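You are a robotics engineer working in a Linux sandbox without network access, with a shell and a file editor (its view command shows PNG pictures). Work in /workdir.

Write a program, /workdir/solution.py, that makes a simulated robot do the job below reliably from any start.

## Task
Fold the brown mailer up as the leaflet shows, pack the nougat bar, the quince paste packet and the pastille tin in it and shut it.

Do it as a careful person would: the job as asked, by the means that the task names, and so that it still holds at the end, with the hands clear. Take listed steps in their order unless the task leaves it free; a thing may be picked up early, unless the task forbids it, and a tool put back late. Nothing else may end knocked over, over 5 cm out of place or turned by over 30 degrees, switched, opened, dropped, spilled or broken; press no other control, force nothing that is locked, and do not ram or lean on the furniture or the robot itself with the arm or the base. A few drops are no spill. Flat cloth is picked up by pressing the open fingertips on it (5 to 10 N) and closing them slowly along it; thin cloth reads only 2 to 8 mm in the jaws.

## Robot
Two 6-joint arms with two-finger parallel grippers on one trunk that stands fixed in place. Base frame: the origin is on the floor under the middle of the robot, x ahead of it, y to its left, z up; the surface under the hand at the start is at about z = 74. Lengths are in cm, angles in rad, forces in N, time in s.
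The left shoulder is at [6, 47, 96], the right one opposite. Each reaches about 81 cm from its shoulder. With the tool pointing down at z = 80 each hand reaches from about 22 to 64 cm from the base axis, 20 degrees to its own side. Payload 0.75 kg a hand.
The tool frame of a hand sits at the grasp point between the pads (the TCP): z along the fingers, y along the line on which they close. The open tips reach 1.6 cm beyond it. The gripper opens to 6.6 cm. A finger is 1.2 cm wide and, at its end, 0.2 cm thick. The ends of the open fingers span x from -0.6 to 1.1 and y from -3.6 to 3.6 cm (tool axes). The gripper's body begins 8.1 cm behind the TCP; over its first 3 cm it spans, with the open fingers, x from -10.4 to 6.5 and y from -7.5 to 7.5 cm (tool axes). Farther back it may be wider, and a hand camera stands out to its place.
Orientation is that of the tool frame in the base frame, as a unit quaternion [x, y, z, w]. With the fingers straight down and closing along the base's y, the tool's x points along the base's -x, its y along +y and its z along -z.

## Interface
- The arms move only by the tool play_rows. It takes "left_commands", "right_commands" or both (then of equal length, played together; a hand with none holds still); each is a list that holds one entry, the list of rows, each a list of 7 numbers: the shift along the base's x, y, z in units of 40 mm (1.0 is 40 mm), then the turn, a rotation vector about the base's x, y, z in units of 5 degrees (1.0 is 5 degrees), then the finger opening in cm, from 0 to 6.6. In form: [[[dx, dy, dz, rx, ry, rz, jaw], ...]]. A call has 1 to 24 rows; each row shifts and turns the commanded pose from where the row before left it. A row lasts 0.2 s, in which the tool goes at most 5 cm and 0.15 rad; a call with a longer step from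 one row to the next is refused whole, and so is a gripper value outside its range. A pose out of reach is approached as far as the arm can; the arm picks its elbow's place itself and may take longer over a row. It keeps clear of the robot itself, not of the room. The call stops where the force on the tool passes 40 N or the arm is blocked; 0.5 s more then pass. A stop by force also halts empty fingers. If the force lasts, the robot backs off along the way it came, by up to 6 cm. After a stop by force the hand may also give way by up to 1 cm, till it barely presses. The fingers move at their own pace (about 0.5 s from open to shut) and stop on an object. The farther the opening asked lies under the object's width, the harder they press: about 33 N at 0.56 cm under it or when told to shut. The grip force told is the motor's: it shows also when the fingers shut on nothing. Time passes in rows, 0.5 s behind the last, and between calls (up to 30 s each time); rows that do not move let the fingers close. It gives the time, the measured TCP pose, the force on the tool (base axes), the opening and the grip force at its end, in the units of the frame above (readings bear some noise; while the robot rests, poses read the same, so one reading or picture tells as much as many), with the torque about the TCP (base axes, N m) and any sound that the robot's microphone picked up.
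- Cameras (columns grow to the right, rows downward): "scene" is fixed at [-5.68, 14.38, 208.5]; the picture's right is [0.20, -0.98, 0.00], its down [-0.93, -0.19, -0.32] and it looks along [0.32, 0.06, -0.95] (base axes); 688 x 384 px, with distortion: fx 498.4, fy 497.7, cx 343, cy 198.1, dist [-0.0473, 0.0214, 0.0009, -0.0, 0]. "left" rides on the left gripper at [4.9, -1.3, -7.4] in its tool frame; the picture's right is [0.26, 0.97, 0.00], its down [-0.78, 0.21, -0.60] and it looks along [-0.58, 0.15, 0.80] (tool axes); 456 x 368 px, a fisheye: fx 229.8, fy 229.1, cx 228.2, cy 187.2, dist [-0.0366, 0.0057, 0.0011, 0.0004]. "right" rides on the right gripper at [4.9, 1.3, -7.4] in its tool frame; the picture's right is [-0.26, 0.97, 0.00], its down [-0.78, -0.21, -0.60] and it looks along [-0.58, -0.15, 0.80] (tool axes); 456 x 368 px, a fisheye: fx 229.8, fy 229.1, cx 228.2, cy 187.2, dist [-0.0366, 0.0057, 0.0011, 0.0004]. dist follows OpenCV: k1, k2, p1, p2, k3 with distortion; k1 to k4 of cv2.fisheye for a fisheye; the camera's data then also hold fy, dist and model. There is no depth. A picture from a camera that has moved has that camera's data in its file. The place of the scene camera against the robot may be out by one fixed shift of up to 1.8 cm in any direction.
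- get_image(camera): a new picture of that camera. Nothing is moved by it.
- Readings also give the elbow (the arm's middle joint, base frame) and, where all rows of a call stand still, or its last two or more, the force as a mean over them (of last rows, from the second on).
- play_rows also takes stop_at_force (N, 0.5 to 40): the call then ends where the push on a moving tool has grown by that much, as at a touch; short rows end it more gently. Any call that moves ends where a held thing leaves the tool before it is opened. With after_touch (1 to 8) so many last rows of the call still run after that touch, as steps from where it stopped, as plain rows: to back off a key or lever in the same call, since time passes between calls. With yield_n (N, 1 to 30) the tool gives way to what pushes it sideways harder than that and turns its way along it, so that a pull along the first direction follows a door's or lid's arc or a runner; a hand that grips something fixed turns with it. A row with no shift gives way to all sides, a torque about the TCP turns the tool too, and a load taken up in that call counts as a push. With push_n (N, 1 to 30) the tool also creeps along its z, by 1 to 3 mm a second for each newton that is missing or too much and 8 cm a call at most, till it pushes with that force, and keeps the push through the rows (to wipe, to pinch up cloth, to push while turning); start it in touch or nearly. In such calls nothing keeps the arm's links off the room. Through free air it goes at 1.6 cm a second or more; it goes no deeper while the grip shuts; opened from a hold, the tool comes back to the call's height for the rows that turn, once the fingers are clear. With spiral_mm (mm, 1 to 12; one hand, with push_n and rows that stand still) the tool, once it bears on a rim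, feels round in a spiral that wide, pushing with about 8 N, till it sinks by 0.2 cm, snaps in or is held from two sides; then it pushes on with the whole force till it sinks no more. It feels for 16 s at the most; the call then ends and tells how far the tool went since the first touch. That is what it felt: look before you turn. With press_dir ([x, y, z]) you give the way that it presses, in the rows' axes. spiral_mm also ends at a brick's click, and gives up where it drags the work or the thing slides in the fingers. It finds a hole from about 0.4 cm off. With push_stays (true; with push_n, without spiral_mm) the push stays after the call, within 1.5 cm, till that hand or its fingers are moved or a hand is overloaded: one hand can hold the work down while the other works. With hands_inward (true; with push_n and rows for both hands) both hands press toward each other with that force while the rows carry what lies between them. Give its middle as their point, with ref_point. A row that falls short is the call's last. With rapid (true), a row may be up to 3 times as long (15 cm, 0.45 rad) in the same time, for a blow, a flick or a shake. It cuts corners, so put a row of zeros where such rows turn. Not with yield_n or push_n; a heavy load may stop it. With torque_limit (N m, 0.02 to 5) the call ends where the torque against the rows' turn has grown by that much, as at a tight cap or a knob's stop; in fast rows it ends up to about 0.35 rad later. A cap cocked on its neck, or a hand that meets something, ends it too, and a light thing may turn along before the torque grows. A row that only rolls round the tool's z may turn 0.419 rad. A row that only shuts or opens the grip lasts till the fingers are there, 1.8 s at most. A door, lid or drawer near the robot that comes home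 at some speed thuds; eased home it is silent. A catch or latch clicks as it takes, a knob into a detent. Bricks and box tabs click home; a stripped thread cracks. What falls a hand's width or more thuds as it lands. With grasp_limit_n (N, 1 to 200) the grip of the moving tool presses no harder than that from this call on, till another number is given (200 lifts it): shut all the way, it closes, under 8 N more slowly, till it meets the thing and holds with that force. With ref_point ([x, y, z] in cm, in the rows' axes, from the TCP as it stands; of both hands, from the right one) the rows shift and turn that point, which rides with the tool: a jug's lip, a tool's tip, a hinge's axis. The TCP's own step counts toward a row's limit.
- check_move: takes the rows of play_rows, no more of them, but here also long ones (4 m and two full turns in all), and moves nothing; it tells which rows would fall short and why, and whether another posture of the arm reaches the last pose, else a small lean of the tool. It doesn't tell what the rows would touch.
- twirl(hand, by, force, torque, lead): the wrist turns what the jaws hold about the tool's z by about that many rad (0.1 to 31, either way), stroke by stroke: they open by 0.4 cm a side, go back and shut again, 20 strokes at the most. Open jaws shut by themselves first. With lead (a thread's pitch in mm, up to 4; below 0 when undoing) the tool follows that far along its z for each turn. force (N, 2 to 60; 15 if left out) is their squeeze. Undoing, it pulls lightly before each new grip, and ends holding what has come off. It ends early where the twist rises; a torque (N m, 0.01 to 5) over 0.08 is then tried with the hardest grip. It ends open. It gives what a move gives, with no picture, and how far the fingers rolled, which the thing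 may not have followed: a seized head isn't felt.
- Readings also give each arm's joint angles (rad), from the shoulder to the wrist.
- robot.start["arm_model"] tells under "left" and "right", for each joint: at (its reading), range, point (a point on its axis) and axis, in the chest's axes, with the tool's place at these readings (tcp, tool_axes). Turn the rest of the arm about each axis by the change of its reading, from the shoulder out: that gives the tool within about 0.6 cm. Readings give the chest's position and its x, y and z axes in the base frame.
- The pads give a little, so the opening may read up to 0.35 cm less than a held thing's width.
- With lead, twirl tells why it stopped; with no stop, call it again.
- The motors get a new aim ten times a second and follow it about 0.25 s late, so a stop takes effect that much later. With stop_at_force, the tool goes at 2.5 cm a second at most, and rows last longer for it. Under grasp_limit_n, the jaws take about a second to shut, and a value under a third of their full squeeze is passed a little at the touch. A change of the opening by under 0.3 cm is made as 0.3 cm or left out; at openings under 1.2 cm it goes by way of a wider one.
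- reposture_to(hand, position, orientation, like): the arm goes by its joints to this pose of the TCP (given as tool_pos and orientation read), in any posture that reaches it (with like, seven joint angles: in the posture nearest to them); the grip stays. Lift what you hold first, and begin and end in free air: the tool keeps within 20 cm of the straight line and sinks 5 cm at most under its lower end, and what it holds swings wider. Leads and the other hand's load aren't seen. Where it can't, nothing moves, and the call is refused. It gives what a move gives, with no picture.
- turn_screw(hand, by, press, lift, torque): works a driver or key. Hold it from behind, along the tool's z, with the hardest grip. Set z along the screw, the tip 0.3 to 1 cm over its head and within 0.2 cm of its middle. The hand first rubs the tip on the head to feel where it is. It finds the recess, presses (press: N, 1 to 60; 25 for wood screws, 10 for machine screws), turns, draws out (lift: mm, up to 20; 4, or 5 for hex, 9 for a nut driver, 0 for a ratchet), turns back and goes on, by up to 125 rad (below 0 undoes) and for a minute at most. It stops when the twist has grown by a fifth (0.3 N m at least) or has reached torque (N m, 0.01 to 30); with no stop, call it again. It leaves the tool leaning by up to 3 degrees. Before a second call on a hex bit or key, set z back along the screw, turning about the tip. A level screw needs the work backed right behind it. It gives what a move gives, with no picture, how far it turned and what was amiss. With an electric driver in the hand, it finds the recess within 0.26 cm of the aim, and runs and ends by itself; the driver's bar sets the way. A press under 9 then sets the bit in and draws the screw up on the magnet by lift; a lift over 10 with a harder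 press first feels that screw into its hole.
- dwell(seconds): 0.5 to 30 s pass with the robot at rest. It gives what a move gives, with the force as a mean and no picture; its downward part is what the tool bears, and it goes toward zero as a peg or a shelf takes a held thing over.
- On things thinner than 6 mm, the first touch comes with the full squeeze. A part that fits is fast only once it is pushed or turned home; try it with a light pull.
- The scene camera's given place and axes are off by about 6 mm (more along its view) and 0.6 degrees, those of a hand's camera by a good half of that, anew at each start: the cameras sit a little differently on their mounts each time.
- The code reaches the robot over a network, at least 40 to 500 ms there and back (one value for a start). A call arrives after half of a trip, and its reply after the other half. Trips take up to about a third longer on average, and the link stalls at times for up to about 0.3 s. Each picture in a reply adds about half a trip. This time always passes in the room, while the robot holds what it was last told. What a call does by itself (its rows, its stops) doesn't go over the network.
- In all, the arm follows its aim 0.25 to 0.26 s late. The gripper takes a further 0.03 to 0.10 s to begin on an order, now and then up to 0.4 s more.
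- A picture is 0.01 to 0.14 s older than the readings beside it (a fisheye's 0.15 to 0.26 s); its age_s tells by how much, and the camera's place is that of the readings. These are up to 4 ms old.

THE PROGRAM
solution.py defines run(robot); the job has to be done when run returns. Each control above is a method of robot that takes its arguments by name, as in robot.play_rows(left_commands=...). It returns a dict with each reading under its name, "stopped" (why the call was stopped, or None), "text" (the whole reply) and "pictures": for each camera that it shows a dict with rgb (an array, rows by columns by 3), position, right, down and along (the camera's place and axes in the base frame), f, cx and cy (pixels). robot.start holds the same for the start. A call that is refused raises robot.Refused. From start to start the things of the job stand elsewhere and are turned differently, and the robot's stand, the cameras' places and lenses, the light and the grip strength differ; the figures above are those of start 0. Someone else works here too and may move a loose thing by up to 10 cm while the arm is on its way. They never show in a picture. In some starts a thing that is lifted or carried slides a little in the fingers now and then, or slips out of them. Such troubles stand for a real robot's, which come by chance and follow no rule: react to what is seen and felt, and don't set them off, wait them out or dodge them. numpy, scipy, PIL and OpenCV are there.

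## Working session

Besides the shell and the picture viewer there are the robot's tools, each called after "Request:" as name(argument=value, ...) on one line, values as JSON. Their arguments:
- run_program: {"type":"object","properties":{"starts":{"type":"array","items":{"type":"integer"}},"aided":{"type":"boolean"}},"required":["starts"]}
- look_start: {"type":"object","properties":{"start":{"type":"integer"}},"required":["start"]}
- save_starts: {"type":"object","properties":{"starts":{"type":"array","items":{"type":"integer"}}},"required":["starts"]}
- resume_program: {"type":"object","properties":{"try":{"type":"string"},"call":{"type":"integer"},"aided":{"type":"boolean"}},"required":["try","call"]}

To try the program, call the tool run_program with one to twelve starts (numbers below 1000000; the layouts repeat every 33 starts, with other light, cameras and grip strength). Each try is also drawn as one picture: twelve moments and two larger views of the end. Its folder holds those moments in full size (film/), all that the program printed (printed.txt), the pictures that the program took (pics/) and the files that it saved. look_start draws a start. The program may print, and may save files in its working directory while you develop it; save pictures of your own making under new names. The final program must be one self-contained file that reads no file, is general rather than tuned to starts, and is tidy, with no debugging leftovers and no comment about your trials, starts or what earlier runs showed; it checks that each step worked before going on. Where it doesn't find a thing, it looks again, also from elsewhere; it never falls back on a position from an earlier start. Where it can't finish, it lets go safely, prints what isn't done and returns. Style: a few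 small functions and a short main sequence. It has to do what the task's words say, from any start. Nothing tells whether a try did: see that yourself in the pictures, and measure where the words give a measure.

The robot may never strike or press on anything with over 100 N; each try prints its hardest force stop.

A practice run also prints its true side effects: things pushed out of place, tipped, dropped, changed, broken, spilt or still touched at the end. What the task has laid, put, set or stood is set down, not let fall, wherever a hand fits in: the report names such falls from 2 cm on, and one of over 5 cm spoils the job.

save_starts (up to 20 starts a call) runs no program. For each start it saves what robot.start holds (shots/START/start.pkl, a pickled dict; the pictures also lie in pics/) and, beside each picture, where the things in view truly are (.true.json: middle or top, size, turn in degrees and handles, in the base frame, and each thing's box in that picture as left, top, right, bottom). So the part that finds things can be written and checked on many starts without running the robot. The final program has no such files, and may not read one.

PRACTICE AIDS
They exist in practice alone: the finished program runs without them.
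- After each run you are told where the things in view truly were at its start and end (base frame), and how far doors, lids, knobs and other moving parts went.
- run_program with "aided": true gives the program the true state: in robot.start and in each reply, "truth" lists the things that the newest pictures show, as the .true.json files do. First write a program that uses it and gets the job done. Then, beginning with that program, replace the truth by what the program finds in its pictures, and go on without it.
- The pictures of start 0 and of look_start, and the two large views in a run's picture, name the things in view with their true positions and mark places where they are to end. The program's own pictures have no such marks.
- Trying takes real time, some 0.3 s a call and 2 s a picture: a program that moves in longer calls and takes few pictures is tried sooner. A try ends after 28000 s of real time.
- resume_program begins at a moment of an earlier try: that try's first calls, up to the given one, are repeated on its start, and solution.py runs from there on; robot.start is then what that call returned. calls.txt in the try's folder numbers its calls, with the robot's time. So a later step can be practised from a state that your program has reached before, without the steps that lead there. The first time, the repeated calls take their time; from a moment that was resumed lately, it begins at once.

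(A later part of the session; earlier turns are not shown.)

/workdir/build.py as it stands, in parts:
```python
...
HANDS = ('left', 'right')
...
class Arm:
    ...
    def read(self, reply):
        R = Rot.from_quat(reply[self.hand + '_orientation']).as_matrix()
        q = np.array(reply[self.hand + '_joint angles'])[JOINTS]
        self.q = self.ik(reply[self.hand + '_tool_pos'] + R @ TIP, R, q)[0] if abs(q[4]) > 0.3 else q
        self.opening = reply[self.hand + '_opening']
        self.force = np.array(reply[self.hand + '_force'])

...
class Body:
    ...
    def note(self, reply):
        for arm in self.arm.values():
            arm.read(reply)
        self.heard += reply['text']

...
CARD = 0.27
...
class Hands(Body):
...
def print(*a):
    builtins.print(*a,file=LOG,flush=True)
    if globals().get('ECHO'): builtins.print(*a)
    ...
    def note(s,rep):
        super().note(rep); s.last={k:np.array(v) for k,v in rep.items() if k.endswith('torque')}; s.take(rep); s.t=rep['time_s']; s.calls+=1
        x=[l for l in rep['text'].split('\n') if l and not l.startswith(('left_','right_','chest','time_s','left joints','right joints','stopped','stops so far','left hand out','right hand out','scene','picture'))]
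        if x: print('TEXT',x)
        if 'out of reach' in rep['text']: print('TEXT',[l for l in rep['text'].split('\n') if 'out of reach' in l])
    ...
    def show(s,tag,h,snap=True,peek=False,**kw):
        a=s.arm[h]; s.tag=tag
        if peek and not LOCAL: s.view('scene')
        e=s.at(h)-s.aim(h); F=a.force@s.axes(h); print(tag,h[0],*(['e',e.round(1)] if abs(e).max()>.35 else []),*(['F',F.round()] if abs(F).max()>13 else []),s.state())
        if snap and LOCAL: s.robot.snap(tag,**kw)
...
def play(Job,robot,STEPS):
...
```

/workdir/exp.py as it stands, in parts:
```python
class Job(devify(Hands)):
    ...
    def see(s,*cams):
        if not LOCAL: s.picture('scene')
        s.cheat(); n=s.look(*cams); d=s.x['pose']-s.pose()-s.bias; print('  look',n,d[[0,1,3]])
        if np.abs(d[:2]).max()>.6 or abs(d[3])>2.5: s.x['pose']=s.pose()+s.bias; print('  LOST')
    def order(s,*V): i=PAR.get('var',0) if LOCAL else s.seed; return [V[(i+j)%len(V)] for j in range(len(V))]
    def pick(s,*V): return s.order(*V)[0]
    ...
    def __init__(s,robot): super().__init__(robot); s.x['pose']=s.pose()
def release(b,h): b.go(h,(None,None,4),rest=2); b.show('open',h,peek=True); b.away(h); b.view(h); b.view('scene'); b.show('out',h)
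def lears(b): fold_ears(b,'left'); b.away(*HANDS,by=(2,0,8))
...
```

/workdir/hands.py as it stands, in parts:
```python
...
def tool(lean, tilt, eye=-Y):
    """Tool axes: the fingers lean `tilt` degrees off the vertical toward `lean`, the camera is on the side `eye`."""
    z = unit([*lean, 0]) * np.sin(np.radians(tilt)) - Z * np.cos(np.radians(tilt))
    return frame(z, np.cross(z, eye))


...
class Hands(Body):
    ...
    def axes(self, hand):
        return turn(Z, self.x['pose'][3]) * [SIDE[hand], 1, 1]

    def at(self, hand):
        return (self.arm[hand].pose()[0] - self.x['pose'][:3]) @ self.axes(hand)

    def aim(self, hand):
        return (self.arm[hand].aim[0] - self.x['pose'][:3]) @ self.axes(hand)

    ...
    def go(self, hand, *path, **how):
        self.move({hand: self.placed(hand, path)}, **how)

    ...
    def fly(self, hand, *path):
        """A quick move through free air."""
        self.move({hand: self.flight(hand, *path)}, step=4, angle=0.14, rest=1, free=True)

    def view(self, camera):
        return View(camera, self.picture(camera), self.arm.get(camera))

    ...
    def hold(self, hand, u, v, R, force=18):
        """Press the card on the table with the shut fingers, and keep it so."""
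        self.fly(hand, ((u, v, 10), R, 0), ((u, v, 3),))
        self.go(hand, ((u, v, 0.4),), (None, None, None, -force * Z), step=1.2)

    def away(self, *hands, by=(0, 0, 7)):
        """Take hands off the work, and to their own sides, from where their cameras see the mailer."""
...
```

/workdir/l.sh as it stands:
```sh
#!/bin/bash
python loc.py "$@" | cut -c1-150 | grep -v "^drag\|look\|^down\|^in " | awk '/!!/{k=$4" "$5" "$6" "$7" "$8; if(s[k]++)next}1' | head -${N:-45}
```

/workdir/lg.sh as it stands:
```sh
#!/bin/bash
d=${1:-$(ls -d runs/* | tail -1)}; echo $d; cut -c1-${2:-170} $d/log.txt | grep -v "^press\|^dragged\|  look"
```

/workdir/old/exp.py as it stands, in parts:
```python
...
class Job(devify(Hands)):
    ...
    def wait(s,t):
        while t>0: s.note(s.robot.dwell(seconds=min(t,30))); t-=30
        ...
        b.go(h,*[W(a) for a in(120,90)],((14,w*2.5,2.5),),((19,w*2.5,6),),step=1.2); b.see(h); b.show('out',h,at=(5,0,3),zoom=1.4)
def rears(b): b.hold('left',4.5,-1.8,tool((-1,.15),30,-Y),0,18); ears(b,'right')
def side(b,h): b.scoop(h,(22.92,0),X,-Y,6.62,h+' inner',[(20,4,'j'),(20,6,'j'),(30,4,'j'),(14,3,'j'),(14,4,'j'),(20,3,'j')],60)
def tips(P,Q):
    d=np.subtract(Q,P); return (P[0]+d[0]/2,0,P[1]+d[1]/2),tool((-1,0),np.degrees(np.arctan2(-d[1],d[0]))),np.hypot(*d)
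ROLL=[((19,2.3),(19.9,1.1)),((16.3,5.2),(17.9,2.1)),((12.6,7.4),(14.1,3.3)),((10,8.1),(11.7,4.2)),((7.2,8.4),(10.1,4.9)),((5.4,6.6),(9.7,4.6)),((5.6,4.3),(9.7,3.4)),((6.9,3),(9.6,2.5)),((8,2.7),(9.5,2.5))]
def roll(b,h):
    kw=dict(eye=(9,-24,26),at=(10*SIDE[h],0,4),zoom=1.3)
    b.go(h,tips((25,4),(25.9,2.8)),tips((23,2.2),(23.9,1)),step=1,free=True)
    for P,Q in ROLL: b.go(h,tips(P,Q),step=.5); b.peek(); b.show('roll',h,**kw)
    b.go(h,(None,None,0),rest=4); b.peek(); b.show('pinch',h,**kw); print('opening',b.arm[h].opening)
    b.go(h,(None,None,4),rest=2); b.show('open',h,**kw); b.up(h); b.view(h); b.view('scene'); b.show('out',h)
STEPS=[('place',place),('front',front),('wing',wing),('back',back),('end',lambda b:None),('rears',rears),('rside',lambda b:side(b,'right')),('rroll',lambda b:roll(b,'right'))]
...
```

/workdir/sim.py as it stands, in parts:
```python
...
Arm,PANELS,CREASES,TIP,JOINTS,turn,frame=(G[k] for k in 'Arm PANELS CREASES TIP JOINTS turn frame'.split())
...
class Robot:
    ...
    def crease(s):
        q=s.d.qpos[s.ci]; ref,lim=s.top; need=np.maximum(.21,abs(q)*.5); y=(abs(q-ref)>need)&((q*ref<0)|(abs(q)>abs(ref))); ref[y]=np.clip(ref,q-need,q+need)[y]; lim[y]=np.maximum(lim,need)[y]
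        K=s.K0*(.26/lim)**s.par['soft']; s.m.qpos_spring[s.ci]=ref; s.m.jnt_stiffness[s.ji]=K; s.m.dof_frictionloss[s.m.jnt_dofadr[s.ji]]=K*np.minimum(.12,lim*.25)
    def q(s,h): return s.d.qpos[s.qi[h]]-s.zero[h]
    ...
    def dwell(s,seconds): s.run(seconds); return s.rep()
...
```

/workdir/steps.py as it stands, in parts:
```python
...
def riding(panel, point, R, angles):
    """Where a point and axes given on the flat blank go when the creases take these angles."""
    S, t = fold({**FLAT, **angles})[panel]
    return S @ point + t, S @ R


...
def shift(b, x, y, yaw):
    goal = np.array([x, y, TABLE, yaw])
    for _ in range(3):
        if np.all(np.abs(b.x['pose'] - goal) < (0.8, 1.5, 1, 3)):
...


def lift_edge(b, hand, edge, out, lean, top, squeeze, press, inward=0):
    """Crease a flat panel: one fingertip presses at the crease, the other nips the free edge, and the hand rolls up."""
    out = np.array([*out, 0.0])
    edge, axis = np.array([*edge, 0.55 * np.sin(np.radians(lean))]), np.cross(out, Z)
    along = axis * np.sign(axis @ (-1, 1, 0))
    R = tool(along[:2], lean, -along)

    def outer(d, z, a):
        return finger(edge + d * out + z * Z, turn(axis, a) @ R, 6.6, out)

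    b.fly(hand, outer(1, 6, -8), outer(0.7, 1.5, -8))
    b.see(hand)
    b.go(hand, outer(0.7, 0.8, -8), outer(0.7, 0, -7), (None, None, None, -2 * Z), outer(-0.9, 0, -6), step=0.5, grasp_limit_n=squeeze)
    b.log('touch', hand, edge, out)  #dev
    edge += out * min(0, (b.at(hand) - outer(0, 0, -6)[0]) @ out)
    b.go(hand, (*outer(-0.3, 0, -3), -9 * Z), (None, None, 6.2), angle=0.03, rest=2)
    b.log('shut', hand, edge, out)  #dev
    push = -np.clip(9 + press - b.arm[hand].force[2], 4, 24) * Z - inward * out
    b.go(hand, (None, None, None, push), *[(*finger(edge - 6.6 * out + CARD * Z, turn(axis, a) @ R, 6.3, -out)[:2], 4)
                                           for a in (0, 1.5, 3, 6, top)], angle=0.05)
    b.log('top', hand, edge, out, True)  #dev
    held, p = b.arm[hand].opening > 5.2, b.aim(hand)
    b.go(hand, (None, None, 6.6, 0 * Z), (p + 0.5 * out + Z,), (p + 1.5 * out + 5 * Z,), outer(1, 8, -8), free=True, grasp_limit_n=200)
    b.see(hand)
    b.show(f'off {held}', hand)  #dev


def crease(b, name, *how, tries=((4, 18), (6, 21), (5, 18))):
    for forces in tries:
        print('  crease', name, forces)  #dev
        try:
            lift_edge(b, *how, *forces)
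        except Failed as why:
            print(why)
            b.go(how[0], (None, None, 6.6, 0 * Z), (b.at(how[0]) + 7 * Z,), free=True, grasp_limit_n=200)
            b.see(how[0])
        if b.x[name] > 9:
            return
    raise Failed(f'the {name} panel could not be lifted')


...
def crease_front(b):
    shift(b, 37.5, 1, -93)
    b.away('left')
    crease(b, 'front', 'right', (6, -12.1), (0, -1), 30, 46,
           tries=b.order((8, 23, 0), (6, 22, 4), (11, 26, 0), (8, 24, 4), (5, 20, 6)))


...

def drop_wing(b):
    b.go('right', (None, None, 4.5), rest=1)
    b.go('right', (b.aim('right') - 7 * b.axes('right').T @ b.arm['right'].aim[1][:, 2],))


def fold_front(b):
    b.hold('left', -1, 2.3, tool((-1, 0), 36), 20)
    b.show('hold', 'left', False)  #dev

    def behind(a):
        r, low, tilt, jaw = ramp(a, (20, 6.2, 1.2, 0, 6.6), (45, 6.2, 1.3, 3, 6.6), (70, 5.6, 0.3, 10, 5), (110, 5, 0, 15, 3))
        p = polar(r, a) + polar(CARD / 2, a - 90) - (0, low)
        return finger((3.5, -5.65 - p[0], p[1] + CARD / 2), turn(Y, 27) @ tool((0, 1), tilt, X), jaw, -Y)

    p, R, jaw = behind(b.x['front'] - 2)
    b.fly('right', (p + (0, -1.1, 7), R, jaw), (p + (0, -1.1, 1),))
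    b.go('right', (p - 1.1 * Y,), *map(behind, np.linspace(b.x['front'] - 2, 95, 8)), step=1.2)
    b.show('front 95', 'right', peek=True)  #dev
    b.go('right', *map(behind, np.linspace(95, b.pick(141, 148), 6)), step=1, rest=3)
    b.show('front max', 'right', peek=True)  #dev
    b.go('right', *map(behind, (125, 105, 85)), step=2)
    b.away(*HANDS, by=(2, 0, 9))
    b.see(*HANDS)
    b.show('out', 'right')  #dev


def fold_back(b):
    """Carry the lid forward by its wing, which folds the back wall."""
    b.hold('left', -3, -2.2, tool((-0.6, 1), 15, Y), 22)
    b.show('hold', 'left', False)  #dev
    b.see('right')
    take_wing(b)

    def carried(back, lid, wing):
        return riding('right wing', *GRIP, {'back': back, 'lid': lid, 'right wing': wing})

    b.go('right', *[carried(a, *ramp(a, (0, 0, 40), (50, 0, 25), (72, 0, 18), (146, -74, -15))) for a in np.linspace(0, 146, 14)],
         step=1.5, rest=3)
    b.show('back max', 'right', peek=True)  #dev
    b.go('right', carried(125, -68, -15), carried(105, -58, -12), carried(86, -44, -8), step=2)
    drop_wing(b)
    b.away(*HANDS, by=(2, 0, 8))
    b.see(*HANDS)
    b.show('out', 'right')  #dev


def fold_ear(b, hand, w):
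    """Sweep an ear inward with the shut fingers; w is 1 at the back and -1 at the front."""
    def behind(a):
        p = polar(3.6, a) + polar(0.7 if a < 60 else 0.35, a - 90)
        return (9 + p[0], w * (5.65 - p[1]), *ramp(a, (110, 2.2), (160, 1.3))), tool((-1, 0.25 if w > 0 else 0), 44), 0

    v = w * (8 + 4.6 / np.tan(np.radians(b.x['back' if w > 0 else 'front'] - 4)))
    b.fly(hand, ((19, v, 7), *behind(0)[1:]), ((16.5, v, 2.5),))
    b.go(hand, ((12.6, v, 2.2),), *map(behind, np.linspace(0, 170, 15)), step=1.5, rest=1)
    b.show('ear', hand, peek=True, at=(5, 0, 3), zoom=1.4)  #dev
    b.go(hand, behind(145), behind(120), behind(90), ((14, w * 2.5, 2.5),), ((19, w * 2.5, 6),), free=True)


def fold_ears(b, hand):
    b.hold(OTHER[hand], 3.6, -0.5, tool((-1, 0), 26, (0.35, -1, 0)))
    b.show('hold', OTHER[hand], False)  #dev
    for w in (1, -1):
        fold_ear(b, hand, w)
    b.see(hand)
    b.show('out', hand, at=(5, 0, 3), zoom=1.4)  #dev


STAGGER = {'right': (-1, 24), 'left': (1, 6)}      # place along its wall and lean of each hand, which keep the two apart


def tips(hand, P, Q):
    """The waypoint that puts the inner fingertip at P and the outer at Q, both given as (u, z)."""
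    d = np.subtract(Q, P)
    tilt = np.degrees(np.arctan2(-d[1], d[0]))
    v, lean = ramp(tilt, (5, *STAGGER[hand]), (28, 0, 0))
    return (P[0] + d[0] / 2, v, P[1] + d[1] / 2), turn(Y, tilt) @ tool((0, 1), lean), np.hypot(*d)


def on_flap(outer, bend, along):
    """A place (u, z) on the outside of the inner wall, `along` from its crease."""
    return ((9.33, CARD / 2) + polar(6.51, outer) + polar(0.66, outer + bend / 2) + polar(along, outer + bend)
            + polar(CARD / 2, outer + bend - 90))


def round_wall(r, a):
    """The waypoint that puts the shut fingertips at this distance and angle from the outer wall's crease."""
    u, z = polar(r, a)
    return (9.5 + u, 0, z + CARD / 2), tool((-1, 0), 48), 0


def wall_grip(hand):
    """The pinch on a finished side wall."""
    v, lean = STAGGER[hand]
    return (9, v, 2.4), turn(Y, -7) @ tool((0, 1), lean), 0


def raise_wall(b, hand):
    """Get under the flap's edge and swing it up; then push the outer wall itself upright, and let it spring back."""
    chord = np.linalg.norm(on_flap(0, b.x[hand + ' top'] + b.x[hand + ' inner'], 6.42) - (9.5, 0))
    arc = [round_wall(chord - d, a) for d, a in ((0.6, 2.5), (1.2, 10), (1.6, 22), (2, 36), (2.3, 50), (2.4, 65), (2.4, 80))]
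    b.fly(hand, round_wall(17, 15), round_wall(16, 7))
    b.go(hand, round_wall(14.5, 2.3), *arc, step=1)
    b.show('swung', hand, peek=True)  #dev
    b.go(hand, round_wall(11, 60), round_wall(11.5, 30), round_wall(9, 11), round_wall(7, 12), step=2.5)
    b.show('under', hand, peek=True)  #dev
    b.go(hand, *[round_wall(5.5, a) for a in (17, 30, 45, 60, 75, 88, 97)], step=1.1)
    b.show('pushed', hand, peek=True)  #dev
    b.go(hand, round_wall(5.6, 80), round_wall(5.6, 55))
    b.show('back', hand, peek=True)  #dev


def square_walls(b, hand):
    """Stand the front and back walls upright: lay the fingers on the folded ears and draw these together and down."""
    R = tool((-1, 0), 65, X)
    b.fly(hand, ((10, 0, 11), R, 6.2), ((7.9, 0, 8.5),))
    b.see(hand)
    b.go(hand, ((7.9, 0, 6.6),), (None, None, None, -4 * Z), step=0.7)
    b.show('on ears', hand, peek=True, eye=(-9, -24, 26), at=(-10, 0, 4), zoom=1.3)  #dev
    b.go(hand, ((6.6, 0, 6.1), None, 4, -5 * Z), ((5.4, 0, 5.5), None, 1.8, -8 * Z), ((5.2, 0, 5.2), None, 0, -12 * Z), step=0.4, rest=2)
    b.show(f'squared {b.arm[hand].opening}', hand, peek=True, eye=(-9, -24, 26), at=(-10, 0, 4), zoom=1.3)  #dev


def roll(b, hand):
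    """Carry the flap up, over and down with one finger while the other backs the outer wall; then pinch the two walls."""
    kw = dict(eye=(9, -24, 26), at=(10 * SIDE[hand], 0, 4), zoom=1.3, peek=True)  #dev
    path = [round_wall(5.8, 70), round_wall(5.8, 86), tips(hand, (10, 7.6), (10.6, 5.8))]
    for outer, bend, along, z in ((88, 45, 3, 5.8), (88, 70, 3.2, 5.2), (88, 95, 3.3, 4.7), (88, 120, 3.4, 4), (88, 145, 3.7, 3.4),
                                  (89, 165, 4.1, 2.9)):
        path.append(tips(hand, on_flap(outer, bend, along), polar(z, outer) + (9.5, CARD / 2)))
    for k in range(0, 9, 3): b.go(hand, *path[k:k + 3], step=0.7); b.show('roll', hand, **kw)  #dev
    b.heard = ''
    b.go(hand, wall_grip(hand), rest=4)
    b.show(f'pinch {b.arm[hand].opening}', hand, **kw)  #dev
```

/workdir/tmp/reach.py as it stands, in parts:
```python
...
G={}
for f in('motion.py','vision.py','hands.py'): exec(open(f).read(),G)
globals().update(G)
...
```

```bash
cd /workdir; for s in 39 59; do ./lg.sh runs/028_start$s 140 | grep -v "touch jaw\|^hold"; done; for s in 6 26 92; do ./lg.sh runs/028_start$s 120| tail -n +8 | head -32; done
```

```text
runs/028_start39
== place 0 0
calib [ 0.47  0.01  0.   -0.16] [ 1.47  0.17 -0.12 -3.51 -1.85  2.9 ] [-0.88  0.57 -1.12  0.68  1.9  -0.83]
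== sides 24 34
  crease left inner (4, 18)
   shut jaw 6.26 out -0.11 z 0.12 F [ 9. -7. 15.] box[-0.1  0.4 -0.5] 
   top jaw 6.11 out -2.11 z 4.57 F [ 13. -12.  22.] box[-0.1  0.4 -0.5] Li=46
off True l  Li=19
  crease right inner (4, 18)
   shut jaw 6.04 out -0.03 z 0.11 F [13. -7. 17.]  
   top jaw 5.98 out -2.21 z 4.55 F [14. -6. 20.] box[ 0.1 -0.3 -1.8] Ri=45
off True r  Ri=18
  crease right wing (4, 18)
   shut jaw 6.29 out -0.04 z 0.07 F [ 8. -3. 12.]  
   top jaw 5.7 out -1.42 z 3.50 F [17. -9. 21.]  Rw=39
off True r e [-0.1 -0.  -0.6]  Rw=15
== crease 59 90
  crease front (8, 23, 0)
   shut jaw 6.26 out -0.16 z 0.06 F [ 7. -9. 14.] box[-0.8 -0.2 -0.8] 
   top jaw 4.03 out -3.68 z 3.11 F [ 4. -6. 15.] box[-0.6 -0.  -0.8] 
off False r  
  crease front (6, 22, 4)
   shut jaw 6.32 out 0.26 z 0.06 F [ 2. -7. 12.]  
   top jaw 3.81 out -3.74 z 2.87 F [ 2. -6. 16.]  
off False r e [ 0.1 -0.1 -0.4]  
  crease front (11, 26, 0)
   shut jaw 6.2 out -0.17 z 0.07 F [ 3. -5. 10.] box[-0.5 -0.1 -0.5] F=3
a move was stopped: stopped in row 21 (right hand): the force on the tool passed its limit at 40 N (the readings are from after the stop); t
== front 108 167
front 95 r e [-0.3 -0.5 -0.3] box[-0.5 -0.2 -0.9] F=86
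front max r e [-0.5 -0.3  0.4] F [ 14. -12.  12.] box[-0.5 -0.2 -0.9] Rfe=-16 F=142 Lfe=-16
out r  Rfe=-2 F=75 Lfe=-2
== back 122 191
under r F [ 10. -17.   6.]  Rw=27
pinch r  Rw=39
back max r e [-0.2  0.7  1.9] F [ 3. -9. 14.] box[ 0.1 -0.   3.2] B=127 Rw=-19 lid=-56
out r e [-0.1  0.3  0.4]  B=58 Rw=-2 lid=-29
== lears 143 231
ear l e [ 0.  -0.2 -0.4]  B=39 Lbe=161
ear l e [ 0.4  0.4 -0.4]  F=64 Lfe=172 Lbe=84
out l  Lfe=92
== rears 158 264
ear r  Rbe=171 B=52
ear r e [ 0.2  0.3 -0.5]  Rfe=156 F=57 Rbe=90
out r  Rfe=81
== rwall 171 290
swung r  Ro=63 Rt=9 Ri=34
under r e [ 0.4 -0.   0. ]  Ro=28 Rt=1 Ri=20
pushed r e [ 0.5  0.2 -0.5]  Rfe=94 Ro=93 Rbe=94
back r  Rfe=81 Ro=55 Rbe=90
== square 180 306
on ears l  Ro=52 F=65 Lfe=89
squared 0.0 l e [ 0.7 -0.6 -1.8] box[ 0.5 -0.3 -2.3] F=76 Lfe=93
== rroll 191 324
roll r box[ 0.7 -0.9 -0.3]t3 Rfe=85 Ro=76 Lfe=101 Lo=3 Lbe=91
roll r box[ 0.3 -5.6  2.7] F=72 Lfe=125 Lbe=100
roll r e [0.1 1.9 2.3] F [18.  2. 25.] box[ 0.5 -5.8  1.7] Ro=71 Rt=14 Ri=37 Lfe=122 Lbe=104
pinch 0.0 r e [0.7 1.2 0.5] F [14.  1. 12.] box[ 1.1 -6.7  3.7] Rfe=82 Ro=40 Rt=62 F=78 Ri=31 B=49 Lfe=131 Lo=0 Lbe=109
== lflap 199 336
  LOST
free r e [ 0.2  0.4 -0. ]  Ro=34 F=76 Ri=38 Lfe=92 Lbe=84
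== lwall 206 345
swung l e [0.5 0.3 0. ] box[0.2 1.1 0. ]t30 Ro=62 Li=23 Lt=3 Lo=7
under l t11 Ro=40 Rt=60 Lo=3
pushed l e [ 0.6  0.1 -0.1] t16 Ro=43 Ri=34 Lo=54
back l t17 Lo=36
== lroll 215 363
roll l box[-0.3 -0.5  1. ]t22 Rt=51 Li=20 Lo=28
roll l e [1.3 0.7 0.4] F [14. -6.  3.] box[-0.5  1.4  3. ]t30 Ro=53 Rt=70 Ri=29 Lo=59
roll l e [ 2.4  0.6 -0. ] F [ 21. -10.   8.] box[-1.  1.  3.]t15 Ro=38 Rt=90 Ri=20 Li=32 Lt=12 Lfe=157 Lo=117 Lbe=141
pinch 0.0 l e [0.4 0.1 0.2] box[-0.8  0.3  2. ] Ro=23 Rt=73 F=53 Ri=27 Li=29 Lt=6 Lfe=143 Lo=113 Lbe=128
== free 223 374
open l e [ 1.1  0.3 -0.1] box[-1.   0.5  3. ] Rt=83 Ri=22 B=38 Li=20 Lt=2 Lfe=154 Lo=124 Lbe=149
out l box[-0.5 -0.4  1. ] Rt=67 Ri=26 Lfe=92 Lo=67 Lbe=85
open r e [ 0.3  0.3 -0.4] box[  2.6  -6.2 -13. ] Ro=16 Rt=46 Ri=22
out r e [ 0.2  0.2 -0.6] box[  2.6  -6.3 -13. ] Ro=30 Rt=43 B=43
== last 235 387
time 387.3
runs/028_start59
== place 0 0
calib [ 0.03 -0.61  0.   -0.67] [ 0.45  0.11 -0.42  0.62 -0.42 -1.55] [-0.61 -0.43  0.67 -1.32  1.7   2.32]
== sides 25 32
  crease left inner (4, 18)
   shut jaw 6.2 out -0.23 z 0.03 F [ 7. -7. 10.] box[ 0.   1.2 -0.4] 
   top jaw 5.94 out -2.23 z 4.32 F [ 13. -14.  24.] box[0.2 1.3 0.6] Li=45
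off True l  Li=18
  crease right inner (4, 18)
   shut jaw 6.12 out -0.10 z 0.13 F [13. -2. 18.]  
   top jaw 5.89 out -2.23 z 4.64 F [14. -4. 21.]  Ri=46
off True r  Ri=18
  crease right wing (4, 18)
   shut jaw 6.3 out -0.04 z 0.16 F [ 8. -1. 13.]  
   top jaw 5.19 out -1.38 z 3.41 F [18. -7. 21.]  Rw=37
off False r e [ 0.1 -0.  -0.5]  Rw=14
== crease 60 83
  crease front (6, 22, 4)
   shut jaw 6.24 out -0.07 z 0.18 F [ 5. -8. 11.] box[-0.8  0.  -0.5] 
   top jaw 3.98 out -3.68 z 3.22 F [ 3. -7. 19.] box[-0.9  0.1 -1.5] 
off False r e [-0.1  0.2 -0.4]  
  crease front (11, 26, 0)
   shut jaw 6.33 out -0.02 z 0.24 F [ 7. -8. 14.]  
a move was stopped: stopped in row 22 (right hand): the held thing left the tool; the commanded pose is now the measured one
  LOST
== front 98 135
front 95 r e [-0.3 -0.5 -0.3] box[0.2 0.4 2. ] F=92
front max r e [-0.7 -0.6  0.2] box[0.2 0.4 2. ] Rfe=-8 F=139 Lfe=-8
out r e [-0.5  0.   0.2] t4 Rfe=-1 F=72 Lfe=-1
== back 112 158
under r F [  8. -13.   5.]  Rw=20
pinch r e [-0.2 -0.4  0.1]  Rw=38
back max r e [-0.4  0.7  1.7] F [-0. -6. 15.] box[-0.1  0.1  4.8] B=125 Rw=-21 lid=-52
out r  B=55 Rw=-2 lid=-26
== lears 133 193
ear l e [ 0.  -0.6  0. ]  B=33 Lbe=150
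ear l e [ 0.1  0.1 -0.6]  F=70 B=40 Lfe=170 Lbe=77
out l  Lfe=88
== rears 148 222
ear r  Rbe=170 B=49
ear r e [ 0.6  0.3 -0.6]  Rfe=156 Rbe=88 F=63 Lfe=83
out r  Rfe=80
== rwall 161 247
swung r e [ 0.   0.2 -0.5]  Ro=66 Rt=8 Ri=33
under r  Ro=29 Rt=1 Ri=20
pushed r e [ 0.4  0.2 -0.5]  Ro=94 Rfe=99 Rbe=96
back r e [ 0.7 -0.5 -1.2]  Ro=48 Rfe=80 Rbe=88
== square 170 261
on ears l  F=67 Lfe=80
squared 0.0 l e [ 0.7 -0.4 -2. ]  F=73 Lfe=88
== rroll 181 277
roll r e [ 0.2 -0.1 -0.5] box[ 0.1  0.1 -2.4]t2 Ro=85 Rfe=88 B=51
roll r e [-0.2  0.4  0.2] box[-0.1 -3.1  4.6] Ro=100 Rfe=118 Rbe=106 F=67 B=54 Lfe=119 Lbe=94
roll r e [-2.2  1.3  4.1] F [ 7. -0. 32.] box[-0.6 -2.7  9.6] Ro=105 Rfe=130 Rt=9 Rbe=117 F=61 B=51 Lfe=129 Lbe=77
FAILED a move was stopped: stopped in row 5 (right hand): the force on the tool passed its limit at 40 N (the readings are from after the st
failed r box[-0.3 -2.6  8.6] Ro=96 Rfe=102 Rt=16 Rbe=100 Lfe=124
time 287.0
   top jaw 6.11 out -2.13 z 4.58 F [ 8. -7. 24.] box[-0.2  1.  -1.2] Li=46
off True l  Li=19
  crease right inner (4, 18)
a move was stopped: stopped in row 9 (right hand): the force on the tool passed its limit at 40 N (the readings are from
  crease right inner (6, 21)
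a move was stopped: stopped in row 9 (right hand): the force on the tool passed its limit at 40 N (the readings are from
  crease right inner (5, 18)
a move was stopped: stopped in row 9 (right hand): the force on the tool passed its limit at 40 N (the readings are from
FAILED the right inner panel could not be lifted
failed r  
time 77.9
   top jaw 6.05 out -2.10 z 4.39 F [ 12. -11.  21.]  Li=44
off True l  Li=18
  crease right inner (4, 18)
a move was stopped: stopped in row 9 (right hand): the force on the tool passed its limit at 40 N (the readings are from
  crease right inner (6, 21)
a move was stopped: stopped in row 9 (right hand): the force on the tool passed its limit at 40 N (the readings are from
  crease right inner (5, 18)
   touch jaw 6.61 out 0.43 z 0.05 F [29. -8. 27.]  
   shut jaw 6.25 out 0.09 z 0.05 F [15. -3. 20.]  
   top jaw 4.05 out -3.22 z 3.30 F [ 9. -3.  7.] box[-0.1 -0.4  0.3] 
off False r  
FAILED the right inner panel could not be lifted
failed r  
time 81.1
   top jaw 5.98 out -2.22 z 4.42 F [ 11. -11.  22.] box[0.1 0.8 0.6] Li=44
a move was stopped: stopped in row 2 (left hand): the held thing left the tool; the commanded pose is now the measured o
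  crease right inner (4, 18)
a move was stopped: stopped in row 5 (right hand): the force on the tool passed its limit at 42 N (the readings are from
  crease right inner (6, 21)
   touch jaw 6.61 out 0.03 z 0.10 F [22. -6. 21.]  Li=18
   shut jaw 6.31 out -0.37 z 0.08 F [10. -2. 12.]  
   top jaw 6.03 out -2.41 z 4.57 F [19. -5. 27.] box[-0.2 -0.4 -0. ] Ri=46
a move was stopped: stopped in row 2 (right hand): the held thing left the tool; the commanded pose is now the measured 
  crease right wing (4, 18)
   touch jaw 6.6 out -0.40 z 0.11 F [12. -5.  9.] box[-0.1 -0.4 -0.6] Ri=20
   shut jaw 6.17 out -0.02 z 0.11 F [ 9. -3. 12.] box[-0.1 -0.4 -0.6] 
   top jaw 5.36 out -1.36 z 3.35 F [15. -6. 19.] box[-0.1 -0.4  0.4] Rw=36
off True r e [ 0.1 -0.2 -0.6]  Rw=13
== crease 64 81
  crease front (8, 23, 0)
   touch jaw 6.6 out -0.39 z 0.16 F [  9. -10.  11.] box[-0.5 -0.1 -0.3] 
   shut jaw 6.34 out -0.20 z 0.10 F [ 3. -6. 12.] box[-0.7 -0.1 -0.3] 
   top jaw 4.07 out -3.56 z 3.11 F [ 2. -3. 17.]  
off False r  
  crease front (6, 22, 4)
TEXT ["right hand out of reach, approached as far as the arm can: row 4 (row 4: the arm would meet the robot's body; sho
a move was stopped: out of reach
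  crease front (11, 26, 0)
TEXT ["right hand out of reach, approached as far as the arm can: row 4 (row 4: the arm would meet the robot's body; sho
a move was stopped: out of reach
  crease front (8, 24, 4)
TEXT ["right hand out of reach, approached as far as the arm can: row 4 (row 4: the arm would meet the robot's body; sho
a move was stopped: out of reach
  crease front (5, 20, 6)
TEXT ["right hand out of reach, approached as far as the arm can: row 4 (row 4: the arm would meet the robot's body; sho
a move was stopped: out of reach
```

```bash
cd /workdir; for d in runs/018* runs/021* runs/022* runs/024*; do echo $d; grep -n "F=1[0-9][0-9]\|B=1[0-9][0-9]" -A2 $d/log.txt | grep -v look | cut -c1-130 | head -12; done 2>/dev/null | head -120
```

```text
runs/018_start26
31:front 130 r [ 5.  -0.9  4.2] e [-0.   0.2 -0.3] F [  7. -14.   5.] box[-0.  -0.2 -0.1] Rfe=-2 Lfe=-2 F=136
32:front 145 r [4.9 0.  4. ] e [-0.1  0.2  0.5] F [ 13. -29.  16.] box[-0.3 -0.3 -1.1] Rfe=-9 Lfe=-9 F=139
33-STOP stopped in row 7 (right hand): the force on the tool passed its limit at 40 N (the readings are from after the stop) (hand
34:front 156 r [4.8 0.5 4. ] e [0. 0. 0.] F [-4.  7.  5.] box[-0.7 -0.5 -2.1] Rfe=-11 Lfe=-11 F=140
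35-STOP stopped in row 4 (right hand): the force on the tool passed its limit at 40 N (the readings are from after the stop) (hand
36:front 167 r [4.1 2.3 3.7] e [0. 0. 0.] F [-2.  2.  6.] box[-1.6 -1.6 -5.1] Rfe=-18 Lfe=-18 F=145
37-STOP stopped in row 11 (right hand): the force on the tool passed its limit at 40 N (the readings are from after the stop) (han
38:front 178 r [3.8 3.6 3.4] e [0. 0. 0.] F [-5. 10.  6.] box[-2.4 -2.2 -8.1] Rfe=-30 Lfe=-30 F=149
39:front 188 r [3.7 3.8 2.5] e [-1.3  3.   2.7] F [  7. -15.  31.] box[-2.9 -2.6 -9.1] Rfe=-47 Lfe=-47 F=154
40:front 110 r [ 4.8 -1.6  2.9] e [-0.2  1.1 -2.6] F [-8. 13. -2.] box[ 0.1 -0.5 -0.1] Rfe=-33 Lfe=-33 F=146
41-front 60 r [ 4.8 -5.5  2.4] e [-0.2  0.7 -3.2] F [-8. 11. -5.] box[ 0.1 -0.5 -0.1] Rfe=-27 Lfe=-27 F=91
42-front 130 r [ 5.  -0.4  1.5] e [-0.   0.8 -3. ] F [  8. -13.   3.] box[-3.4 -1.8 -4.1] Rfe=-27 Lfe=-27 F=94
runs/018_start6
runs/021_start26
43:front 125 r [ 5.8 -0.8  5.2] e [0.1 0.6 0.4] F [ 3. -8.  3.] box[-0.2 -0.   0.2] F=127
44:front 138 r [ 5.8 -0.   4.5] e [0.2 0.6 0.5] F [  9. -14.   7.] box[-0.2 -0.   0.2] Rfe=-7 Lfe=-7 F=138
45:dwelt r [5.8 0.2 4.4] e [0.1 0.8 0.4] F [ 3. -8.  6.] box[-0.3 -0.   0.2] Rfe=-11 Lfe=-11 F=140
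46-front 70 r [ 5.7 -4.8  6.1] e [0.2 0.6 0.2] F [ 7. -4.  1.] box[-0.3 -0.   0.2] F=84
runs/021_start39
45:front 125 r [ 5.9 -1.3  5.1] e [0.2 0.1 0.4] F [  8. -13.   3.] box[-0.4 -0.1 -1.5] F=122
46:front 138 r [ 6.  -0.3  4.5] e [0.3 0.3 0.5] F [  7. -14.   4.] box[-0.4 -0.1 -1.5] F=135
47:dwelt r [ 6.  -0.1  4.4] e [0.4 0.5 0.4] F [ 2. -8.  4.] box[-0.4 -0.1 -1.5] Rfe=-5 F=137 Lfe=-5
48-front 70 r [ 5.8 -5.1  5.9] e [0.3 0.2 0. ] F [11. -8.  1.] box[-0.4 -0.1 -1.5] F=82
runs/021_start59
runs/021_start6
runs/022_start105
39:front 141 r [ 4.7 -1.1  4.7] e [-0.9 -0.7  0.9] F [ 14. -29.  18.] box[ -0.4  -0.7 -10. ] F=116
40:dwelt 45 r [ 4.7 -0.8  4.7] e [-0.9 -0.4  0.9] F [  6. -17.  18.] box[ -0.5  -0.8 -11. ] F=117
41-front 70 r [ 5.6 -5.5  5. ] e [ 0.1 -0.2 -0.9] F [ 8. -7. -1.] box[ -0.5  -0.8 -11. ] F=69
--
73:back 146 r [10.1  1.1 10.1] e [0.1 0.3 2.2] F [-8.  7. 12.] box[-0.   0.4 10.9] F=67 B=121 Rw=13 lid=-42
74:dwelt 20 r [10.2  0.7  9.7] e [ 0.2 -0.   1.8] F [-5.  4. 10.] box[-0.1  0.4 10.9] F=67 B=126 Rw=13 lid=-50
76-out r [16.1  9.6 13.5] e [0.4 0.2 0.4] F [-4.  7. -7.] box[-0.   0.  -0.9] F=67 B=65 Rw=18 lid=-24
runs/022_start125
30:front 141 r [ 5.3 -0.8  4.7] e [0. 0. 0.] F [-5.  6.  4.] box[-0.4 -0.4 -1.9] F=126
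31:dwelt 10 r [ 5.3 -1.   4.6] e [-0.  -0.1 -0. ] F [-3.  2.  2.] box[-0.4 -0.3 -1.9] F=124
32-front 70 r [ 5.  -5.   5.6] e [-0.6  0.4 -0.3] F [ 8. -6.  0.] box[-1.5 -0.7 -3.9] F=73
--
64:back 146 r [10.5  0.5  8.9] e [ 0.5 -0.3  0.9] F [ 7. -0. 15.] box[0.1 0.7 7.3] F=72 B=133 Rw=18 lid=-60
65:dwelt 60 r [10.5  0.1  8.5] e [ 0.4 -0.6  0.5] F [ 3. -1. 10.] box[0.1 0.7 7.3] Rbe=-5 F=72 B=137 Rw=18 Lbe=-5 lid=-64
67-out r [16.3  7.7 13.1] e [ 0.4 -0.4 -0. ] F [-5.  7. -7.] box[-0.  -0.   0.7] F=72 B=73 Rw=23 lid=-31
runs/022_start26
29:front 141 r [ 5.5 -1.   4.4] e [-0.2 -0.6  0.6] F [ 17. -24.  16.] box[-0.2 -0.3 -1.2] F=129
30:dwelt 20 r [ 5.4 -0.7  4.4] e [-0.2 -0.3  0.6] F [  9. -17.  15.] box[-0.3 -0.4 -2.2] F=130
31-front 70 r [ 5.6 -5.5  5.8] e [ 0.  -0.2 -0.2] F [ 8. -6.  1.] box[-0.3 -0.4 -2.2] F=77
--
55:back 146 r [10.8  0.4  9.2] e [ 0.8 -0.4  1.3] F [-7.  7. 10.] box[ 0.   0.9 10.6] B=124 Rw=14 F=76 lid=-46
56:dwelt 40 r [10.9 -0.   8.8] e [ 0.9 -0.8  0.8] F [-5.  1.  8.] box[-0.1  1.1 10.6] B=131 Rw=14 F=76 lid=-55
58-out r [16.1  8.4 12.9] e [ 0.7 -0.5 -0.3] F [-5.  6. -7.] box[-0.2  0.1  0.7] B=69 Rw=21 F=76 lid=-26
runs/022_start39
runs/022_start59
runs/022_start6
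runs/022_start72
runs/022_start92
runs/024_start105
runs/024_start26
runs/024_start39
runs/024_start59
runs/024_start6
runs/024_start72
```

View /workdir/runs/028_start59/film.png

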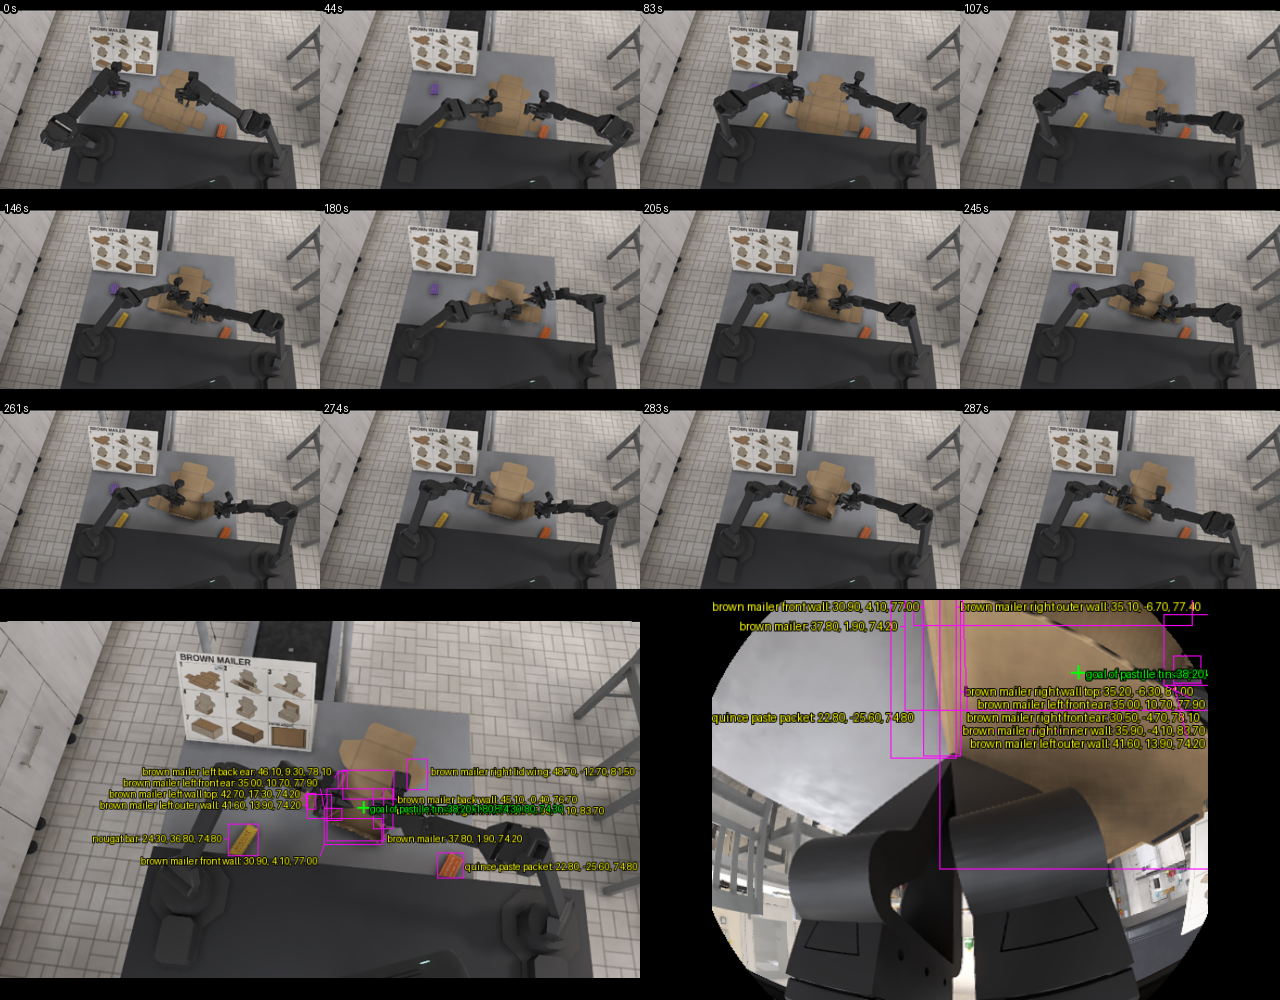

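```bash
cd /workdir
python - <<'E'
s=open('steps.py').read()
s=s.replace("squeeze, press, inward=0","squeeze, press, slide=0.5").replace("outer(-0.9, 0, -6)","outer(-slide, 0, -5)").replace(" * Z - inward * out"," * Z")
s=s.replace("outer(1, 6, -8), outer(0.7, 1.5, -8)","outer(1, 6, -5), outer(0.7, 1.5, -5)").replace("outer(0.7, 0.8, -8), outer(0.7, 0, -7)","outer(0.7, 0.8, -6), outer(0.7, 0, -6)").replace("outer(0, 0, -6)","outer(0, 0, -5)")
s=s.replace("""    held, p = b.arm[hand].opening > 5.2, b.aim(hand)
    b.go(hand, (None, None, 6.6, 0 * Z), (p + 0.5 * out + Z,), (p + 1.5 * out + 5 * Z,), outer(1, 8, -8), free=True, grasp_limit_n=200)
    b.see(hand)
    b.show(f'off {held}', hand)  #dev
""","")
s=s.replace("""            print(why)
            b.go(how[0], (None, None, 6.6, 0 * Z), (b.at(how[0]) + 7 * Z,), free=True, grasp_limit_n=200)
            b.see(how[0])
""","""            print(why)  #dev
        hand, (u, v), (du, dv) = how[:3]
        b.go(hand, (None, None, 6.6), grasp_limit_n=200)
        p = b.at(hand)
        b.go(hand, (None, None, None, 0 * Z), (p + (0.5 * du, 0.5 * dv, 1),), (p + (2 * du, 2 * dv, 5),),
             ((u - 2 * du, v - 2 * dv, 9), tool((-1, 0), 25) if dv == 0 else tool((-1, 0), 25, X)), free=True)
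        b.see(hand)
        b.show('off', hand)  #dev
""")
s=s.replace("shift(b, 37.5, 1, -93)","shift(b, 38.7, 1, -93)").replace("30, 46,\n           tries=b.order((8, 23, 0), (6, 22, 4), (11, 26, 0), (8, 24, 4), (5, 20, 6)))","30, 42,\n           tries=b.order((12, 26, 0.8), (14, 26, 0.8), (12, 23, 0.8), (16, 28, 0.8)))")
# front
s=s.replace("""    b.go('right', *map(behind, np.linspace(95, b.pick(141, 148), 6)), step=1, rest=3)
    b.show('front max', 'right', peek=True)  #dev
    b.go('right', *map(behind, (125, 105, 85)), step=2)
""","""    top = b.pick(152, 156)
    b.go('right', *map(behind, np.linspace(95, top, 6)), (None, None, None, (0, 2, -4)), step=1, rest=3)
    b.show(f'front max {top}', 'right', peek=True)  #dev
    b.wait(14)
    b.show('dwelt', 'right', False, peek=True)  #dev
    b.go('right', (None, None, None, 0 * Z), *map(behind, (130, 105, 80)), step=2)
""")
s=s.replace("""         step=1.5, rest=3)
    b.show('back max', 'right', peek=True)  #dev
    b.go('right', carried(125, -68, -15),""","""         (None, None, None, (0, -2, -7)), step=1.5, rest=3)
    b.show('back max', 'right', peek=True)  #dev
    b.wait(12)
    b.show('dwelt', 'right', False, peek=True)  #dev
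    b.go('right', (*carried(125, -68, -15), None, 0 * Z),""")
s=s.replace("""    v = w * (8 + 4.6 / np.tan(np.radians(b.x['back' if w > 0 else 'front'] - 4)))
""","""    wall = 'back' if w > 0 else 'front'
    v = w * (8 + 4.6 / np.tan(np.radians(b.x[wall] - 4)) - 0.09 * min(0, b.x[f'{hand} {wall} ear']))
""")
a=s.index('def fold_ears'); b=s.index('STAGGER =')
s=s[:a]+'''def fold_ears(b, hand):
    for w in (1, -1):
        fold_ear(b, hand, w)
    b.see(hand)
    b.show('out', hand, at=(5, 0, 3), zoom=1.4)  #dev


def nudge_front(b, hand):
    """Push the front wall upright, so that it comes to rest from the inside."""
    b.fly(hand, ((6, -10, 11), turn(Y, 27) @ tool((0, 1), 10, X), 0), ((5, -9.5, 5.5),))
    b.go(hand, ((5, -5.8, 5.5),), step=1, rest=2)
    b.show('nudge', hand, peek=True)  #dev
    b.go(hand, ((5, -8, 5.5),), ((8, -8, 11),), step=1.5, free=True)
    b.show('nudged', hand, False, peek=True)  #dev


def hold_back(b, hand):
    """Pinch the back wall from the side, across its flat ear, and stand it upright."""
    def grip(u, a):
        return riding('back', (u, 8.65, CARD / 2), turn(X, -90) @ tool((-1, 0), 56, X), {'back': a})

    a = b.x['back']
    p, R = grip(18, a)
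    b.fly(hand, (p + 6 * Z, R, 4.5), (p,))
    b.go(hand, grip(7.7, a), step=1.5)
    b.show('astride', hand, peek=True, eye=(-38, -20, 30), at=(-5, 0, 6))  #dev
    b.go(hand, (None, None, 0), rest=2)
    b.go(hand, (None, None, None, -5 * Z), (*grip(7.7, (a + 90) / 2), None, -9 * Z), grip(7.7, 91), angle=0.07, rest=2)
    b.show('upright', hand, peek=True, eye=(-38, -20, 30), at=(-5, 0, 6))  #dev


def hold_front(b, hand):
    """Pinch the front wall from above, and press the box on the table with it."""
    R = tool((-1, 0), 30, X)
    b.fly(hand, ((8, -6, 12), R, 3.5), ((6.6, -6, 8),))
    b.go(hand, ((4.2, -5.8, 3.6),), (None, None, 0), step=1.5, rest=2)
    b.go(hand, (None, None, None, -14 * Z))
    b.show('front held', hand, peek=True)  #dev


def let_go(b, hand, jaw=4):
    """Open a pinch and draw the fingers off along themselves."""
    b.go(hand, (None, None, None, 0 * Z))
    b.go(hand, (None, None, jaw), rest=1)
    b.go(hand, (b.aim(hand) - 8 * b.axes(hand).T @ b.arm[hand].aim[1][:, 2],), free=True)


'''+s[b:]
a=s.index('def drop_wing'); b=s.index('def fold_front')
s=s[:a]+s[b:]
s=s.replace("drop_wing(b)","let_go(b, 'right', 4.5)")
a=s.index('def square_walls'); b=s.index('def roll')
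s=s[:a]+s[b:]
s=s.replace("STAGGER = {'right': (-1, 24), 'left': (1, 6)}      # place along its wall and lean of each hand, which keep the two apart\n\n\n","")
s=s.replace("(5, *STAGGER[hand])","(5, -0.5, 22)").replace("def tips(hand, P, Q)","def tips(P, Q)").replace("tips(hand, ","tips(")
a=s.index('def wall_grip'); b=s.index('def raise_wall')
s=s[:a]+s[b:]
s=s.replace("b.go(hand, wall_grip(hand), rest=4)","b.go(hand, ((9, -0.5, 2.4), turn(Y, -7) @ tool((0, 1), 22), 0), rest=4)")
open('steps.py','w').write(s)
s=open('hands.py').read()
s=s.replace("    def view(self, camera):","    def wait(self, seconds):\n        self.note(self.robot.dwell(seconds=seconds))\n\n    def view(self, camera):")
open('hands.py','w').write(s)
s=open('exp.py').read()
a=s.index('def release')
s=s[:a]+'''def rears(b):
    b.hold('left', 3.6, -0.5, tool((-1, 0), 26, (0.35, -1, 0))); b.show('hold','left',False); fold_ears(b,'right')
def pinch(b): b.away('left',by=(1,0,10)); b.see('left'); hold_back(b,'left'); b.show('held','right',False)
def switch(b): let_go(b,'right'); b.see('right'); b.show('rolled','right',peek=True); hold_front(b,'right'); let_go(b,'left'); b.away('left',by=(1,0,3)); b.see('left'); b.show('switched','left')
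def free(b):
    for h in HANDS: let_go(b,h); b.away(h,by=(1,0,3))
    b.see(*HANDS); b.show('free','right')
STEPS=[('place',place),('sides',crease_sides),('crease',crease_front),('front',fold_front),('back',fold_back),('rears',rears),
 ('rwall',lambda b:(nudge_front(b,'right'),raise_wall(b,'right'))),('pinch',pinch),('rroll',lambda b:roll(b,'right')),('switch',switch),('lears',lambda b:fold_ears(b,'left')),('lwall',lambda b:raise_wall(b,'left')),('lroll',lambda b:roll(b,'left')),('free',free)]
def run(robot): play(Start,robot,STEPS)
'''
open('exp.py','w').write(s)
# crease law of the stand-in: set = 0.6*(max-25), +9 with time at the top
s=open('sim.py').read()
a=s.index("        q=s.d.qpos[s.ci]; ref,lim=s.top"); b=s.index("        K=s.K0*")
s=s[:a]+"""        q=s.d.qpos[s.ci]; ref,lim=s.top; need=np.maximum(.21,abs(q)*.4+.26-.1*(abs(q)<.2)); y=(abs(q-ref)>need)&((q*ref<0)|(abs(q)>abs(ref))); ref[y]=np.clip(ref,q-need,q+need)[y]; lim[y]=np.maximum(lim,need)[y]
        slow=np.maximum(.21,need-.17); y=(abs(q-ref)>slow)&(abs(q)>abs(ref))&(q*ref>=0); ref[y]+=(np.clip(ref,q-slow,q+slow)-ref)[y]*.01/6
"""+s[b:]
s=s.replace("np.minimum(.12,lim*.25)","np.minimum(.08,lim*.25)")
open('sim.py','w').write(s)
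E
N=140 ./l.sh 6 - f0=8| grep -v "touch jaw\|shut jaw"
```

```text
== place 0 0
calib [0.04 0.31 0.   0.34] [ 0.05  0.09 -0.2  -0.02  1.3   1.  ] [ 0.46  0.99 -0.84  0.21  0.57 -0.81]
== sides 16 24
  crease left inner (4, 18)
   top jaw 6.16 out -2.12 z 4.78 F [15. -9. 16.]  Lt=8 Li=36
off l  Lt=-3 Li=3
  crease left inner (6, 21)
   top jaw 6.01 out -2.14 z 4.69 F [17. -9. 19.]  Lt=0 Li=45
off l  Li=8
  crease left inner (5, 18)
   top jaw 6.07 out -2.20 z 4.64 F [16. -9. 15.]  Lt=4 Li=50
off l  Lt=-1 Li=23
  crease right inner (4, 18)
   top jaw 6.19 out -1.99 z 4.59 F [17. -6. 16.]  Rt=7 Ri=38
off r  Rt=-1 Ri=8
  crease right inner (6, 21)
   top jaw 6.06 out -2.09 z 4.40 F [18. -6. 18.]  Ri=55
off r  Ri=23
  crease right wing (4, 18)
   top jaw 5.88 out -1.44 z 3.51 F [ 31. -15.  17.]  Rw=40
off r  Rw=5
  crease right wing (6, 21)
   !! call 84: force in row 16
a move was stopped: force in row 16
off r  Rw=15
== crease 88 154
   !! call 90: force in row 8
FAILED a move was stopped: force in row 8
failed r box[ 1.5 -0.1 -0.2] Ri=18 Li=18
time 160.1
real 44 calls 90 hardest 43
```

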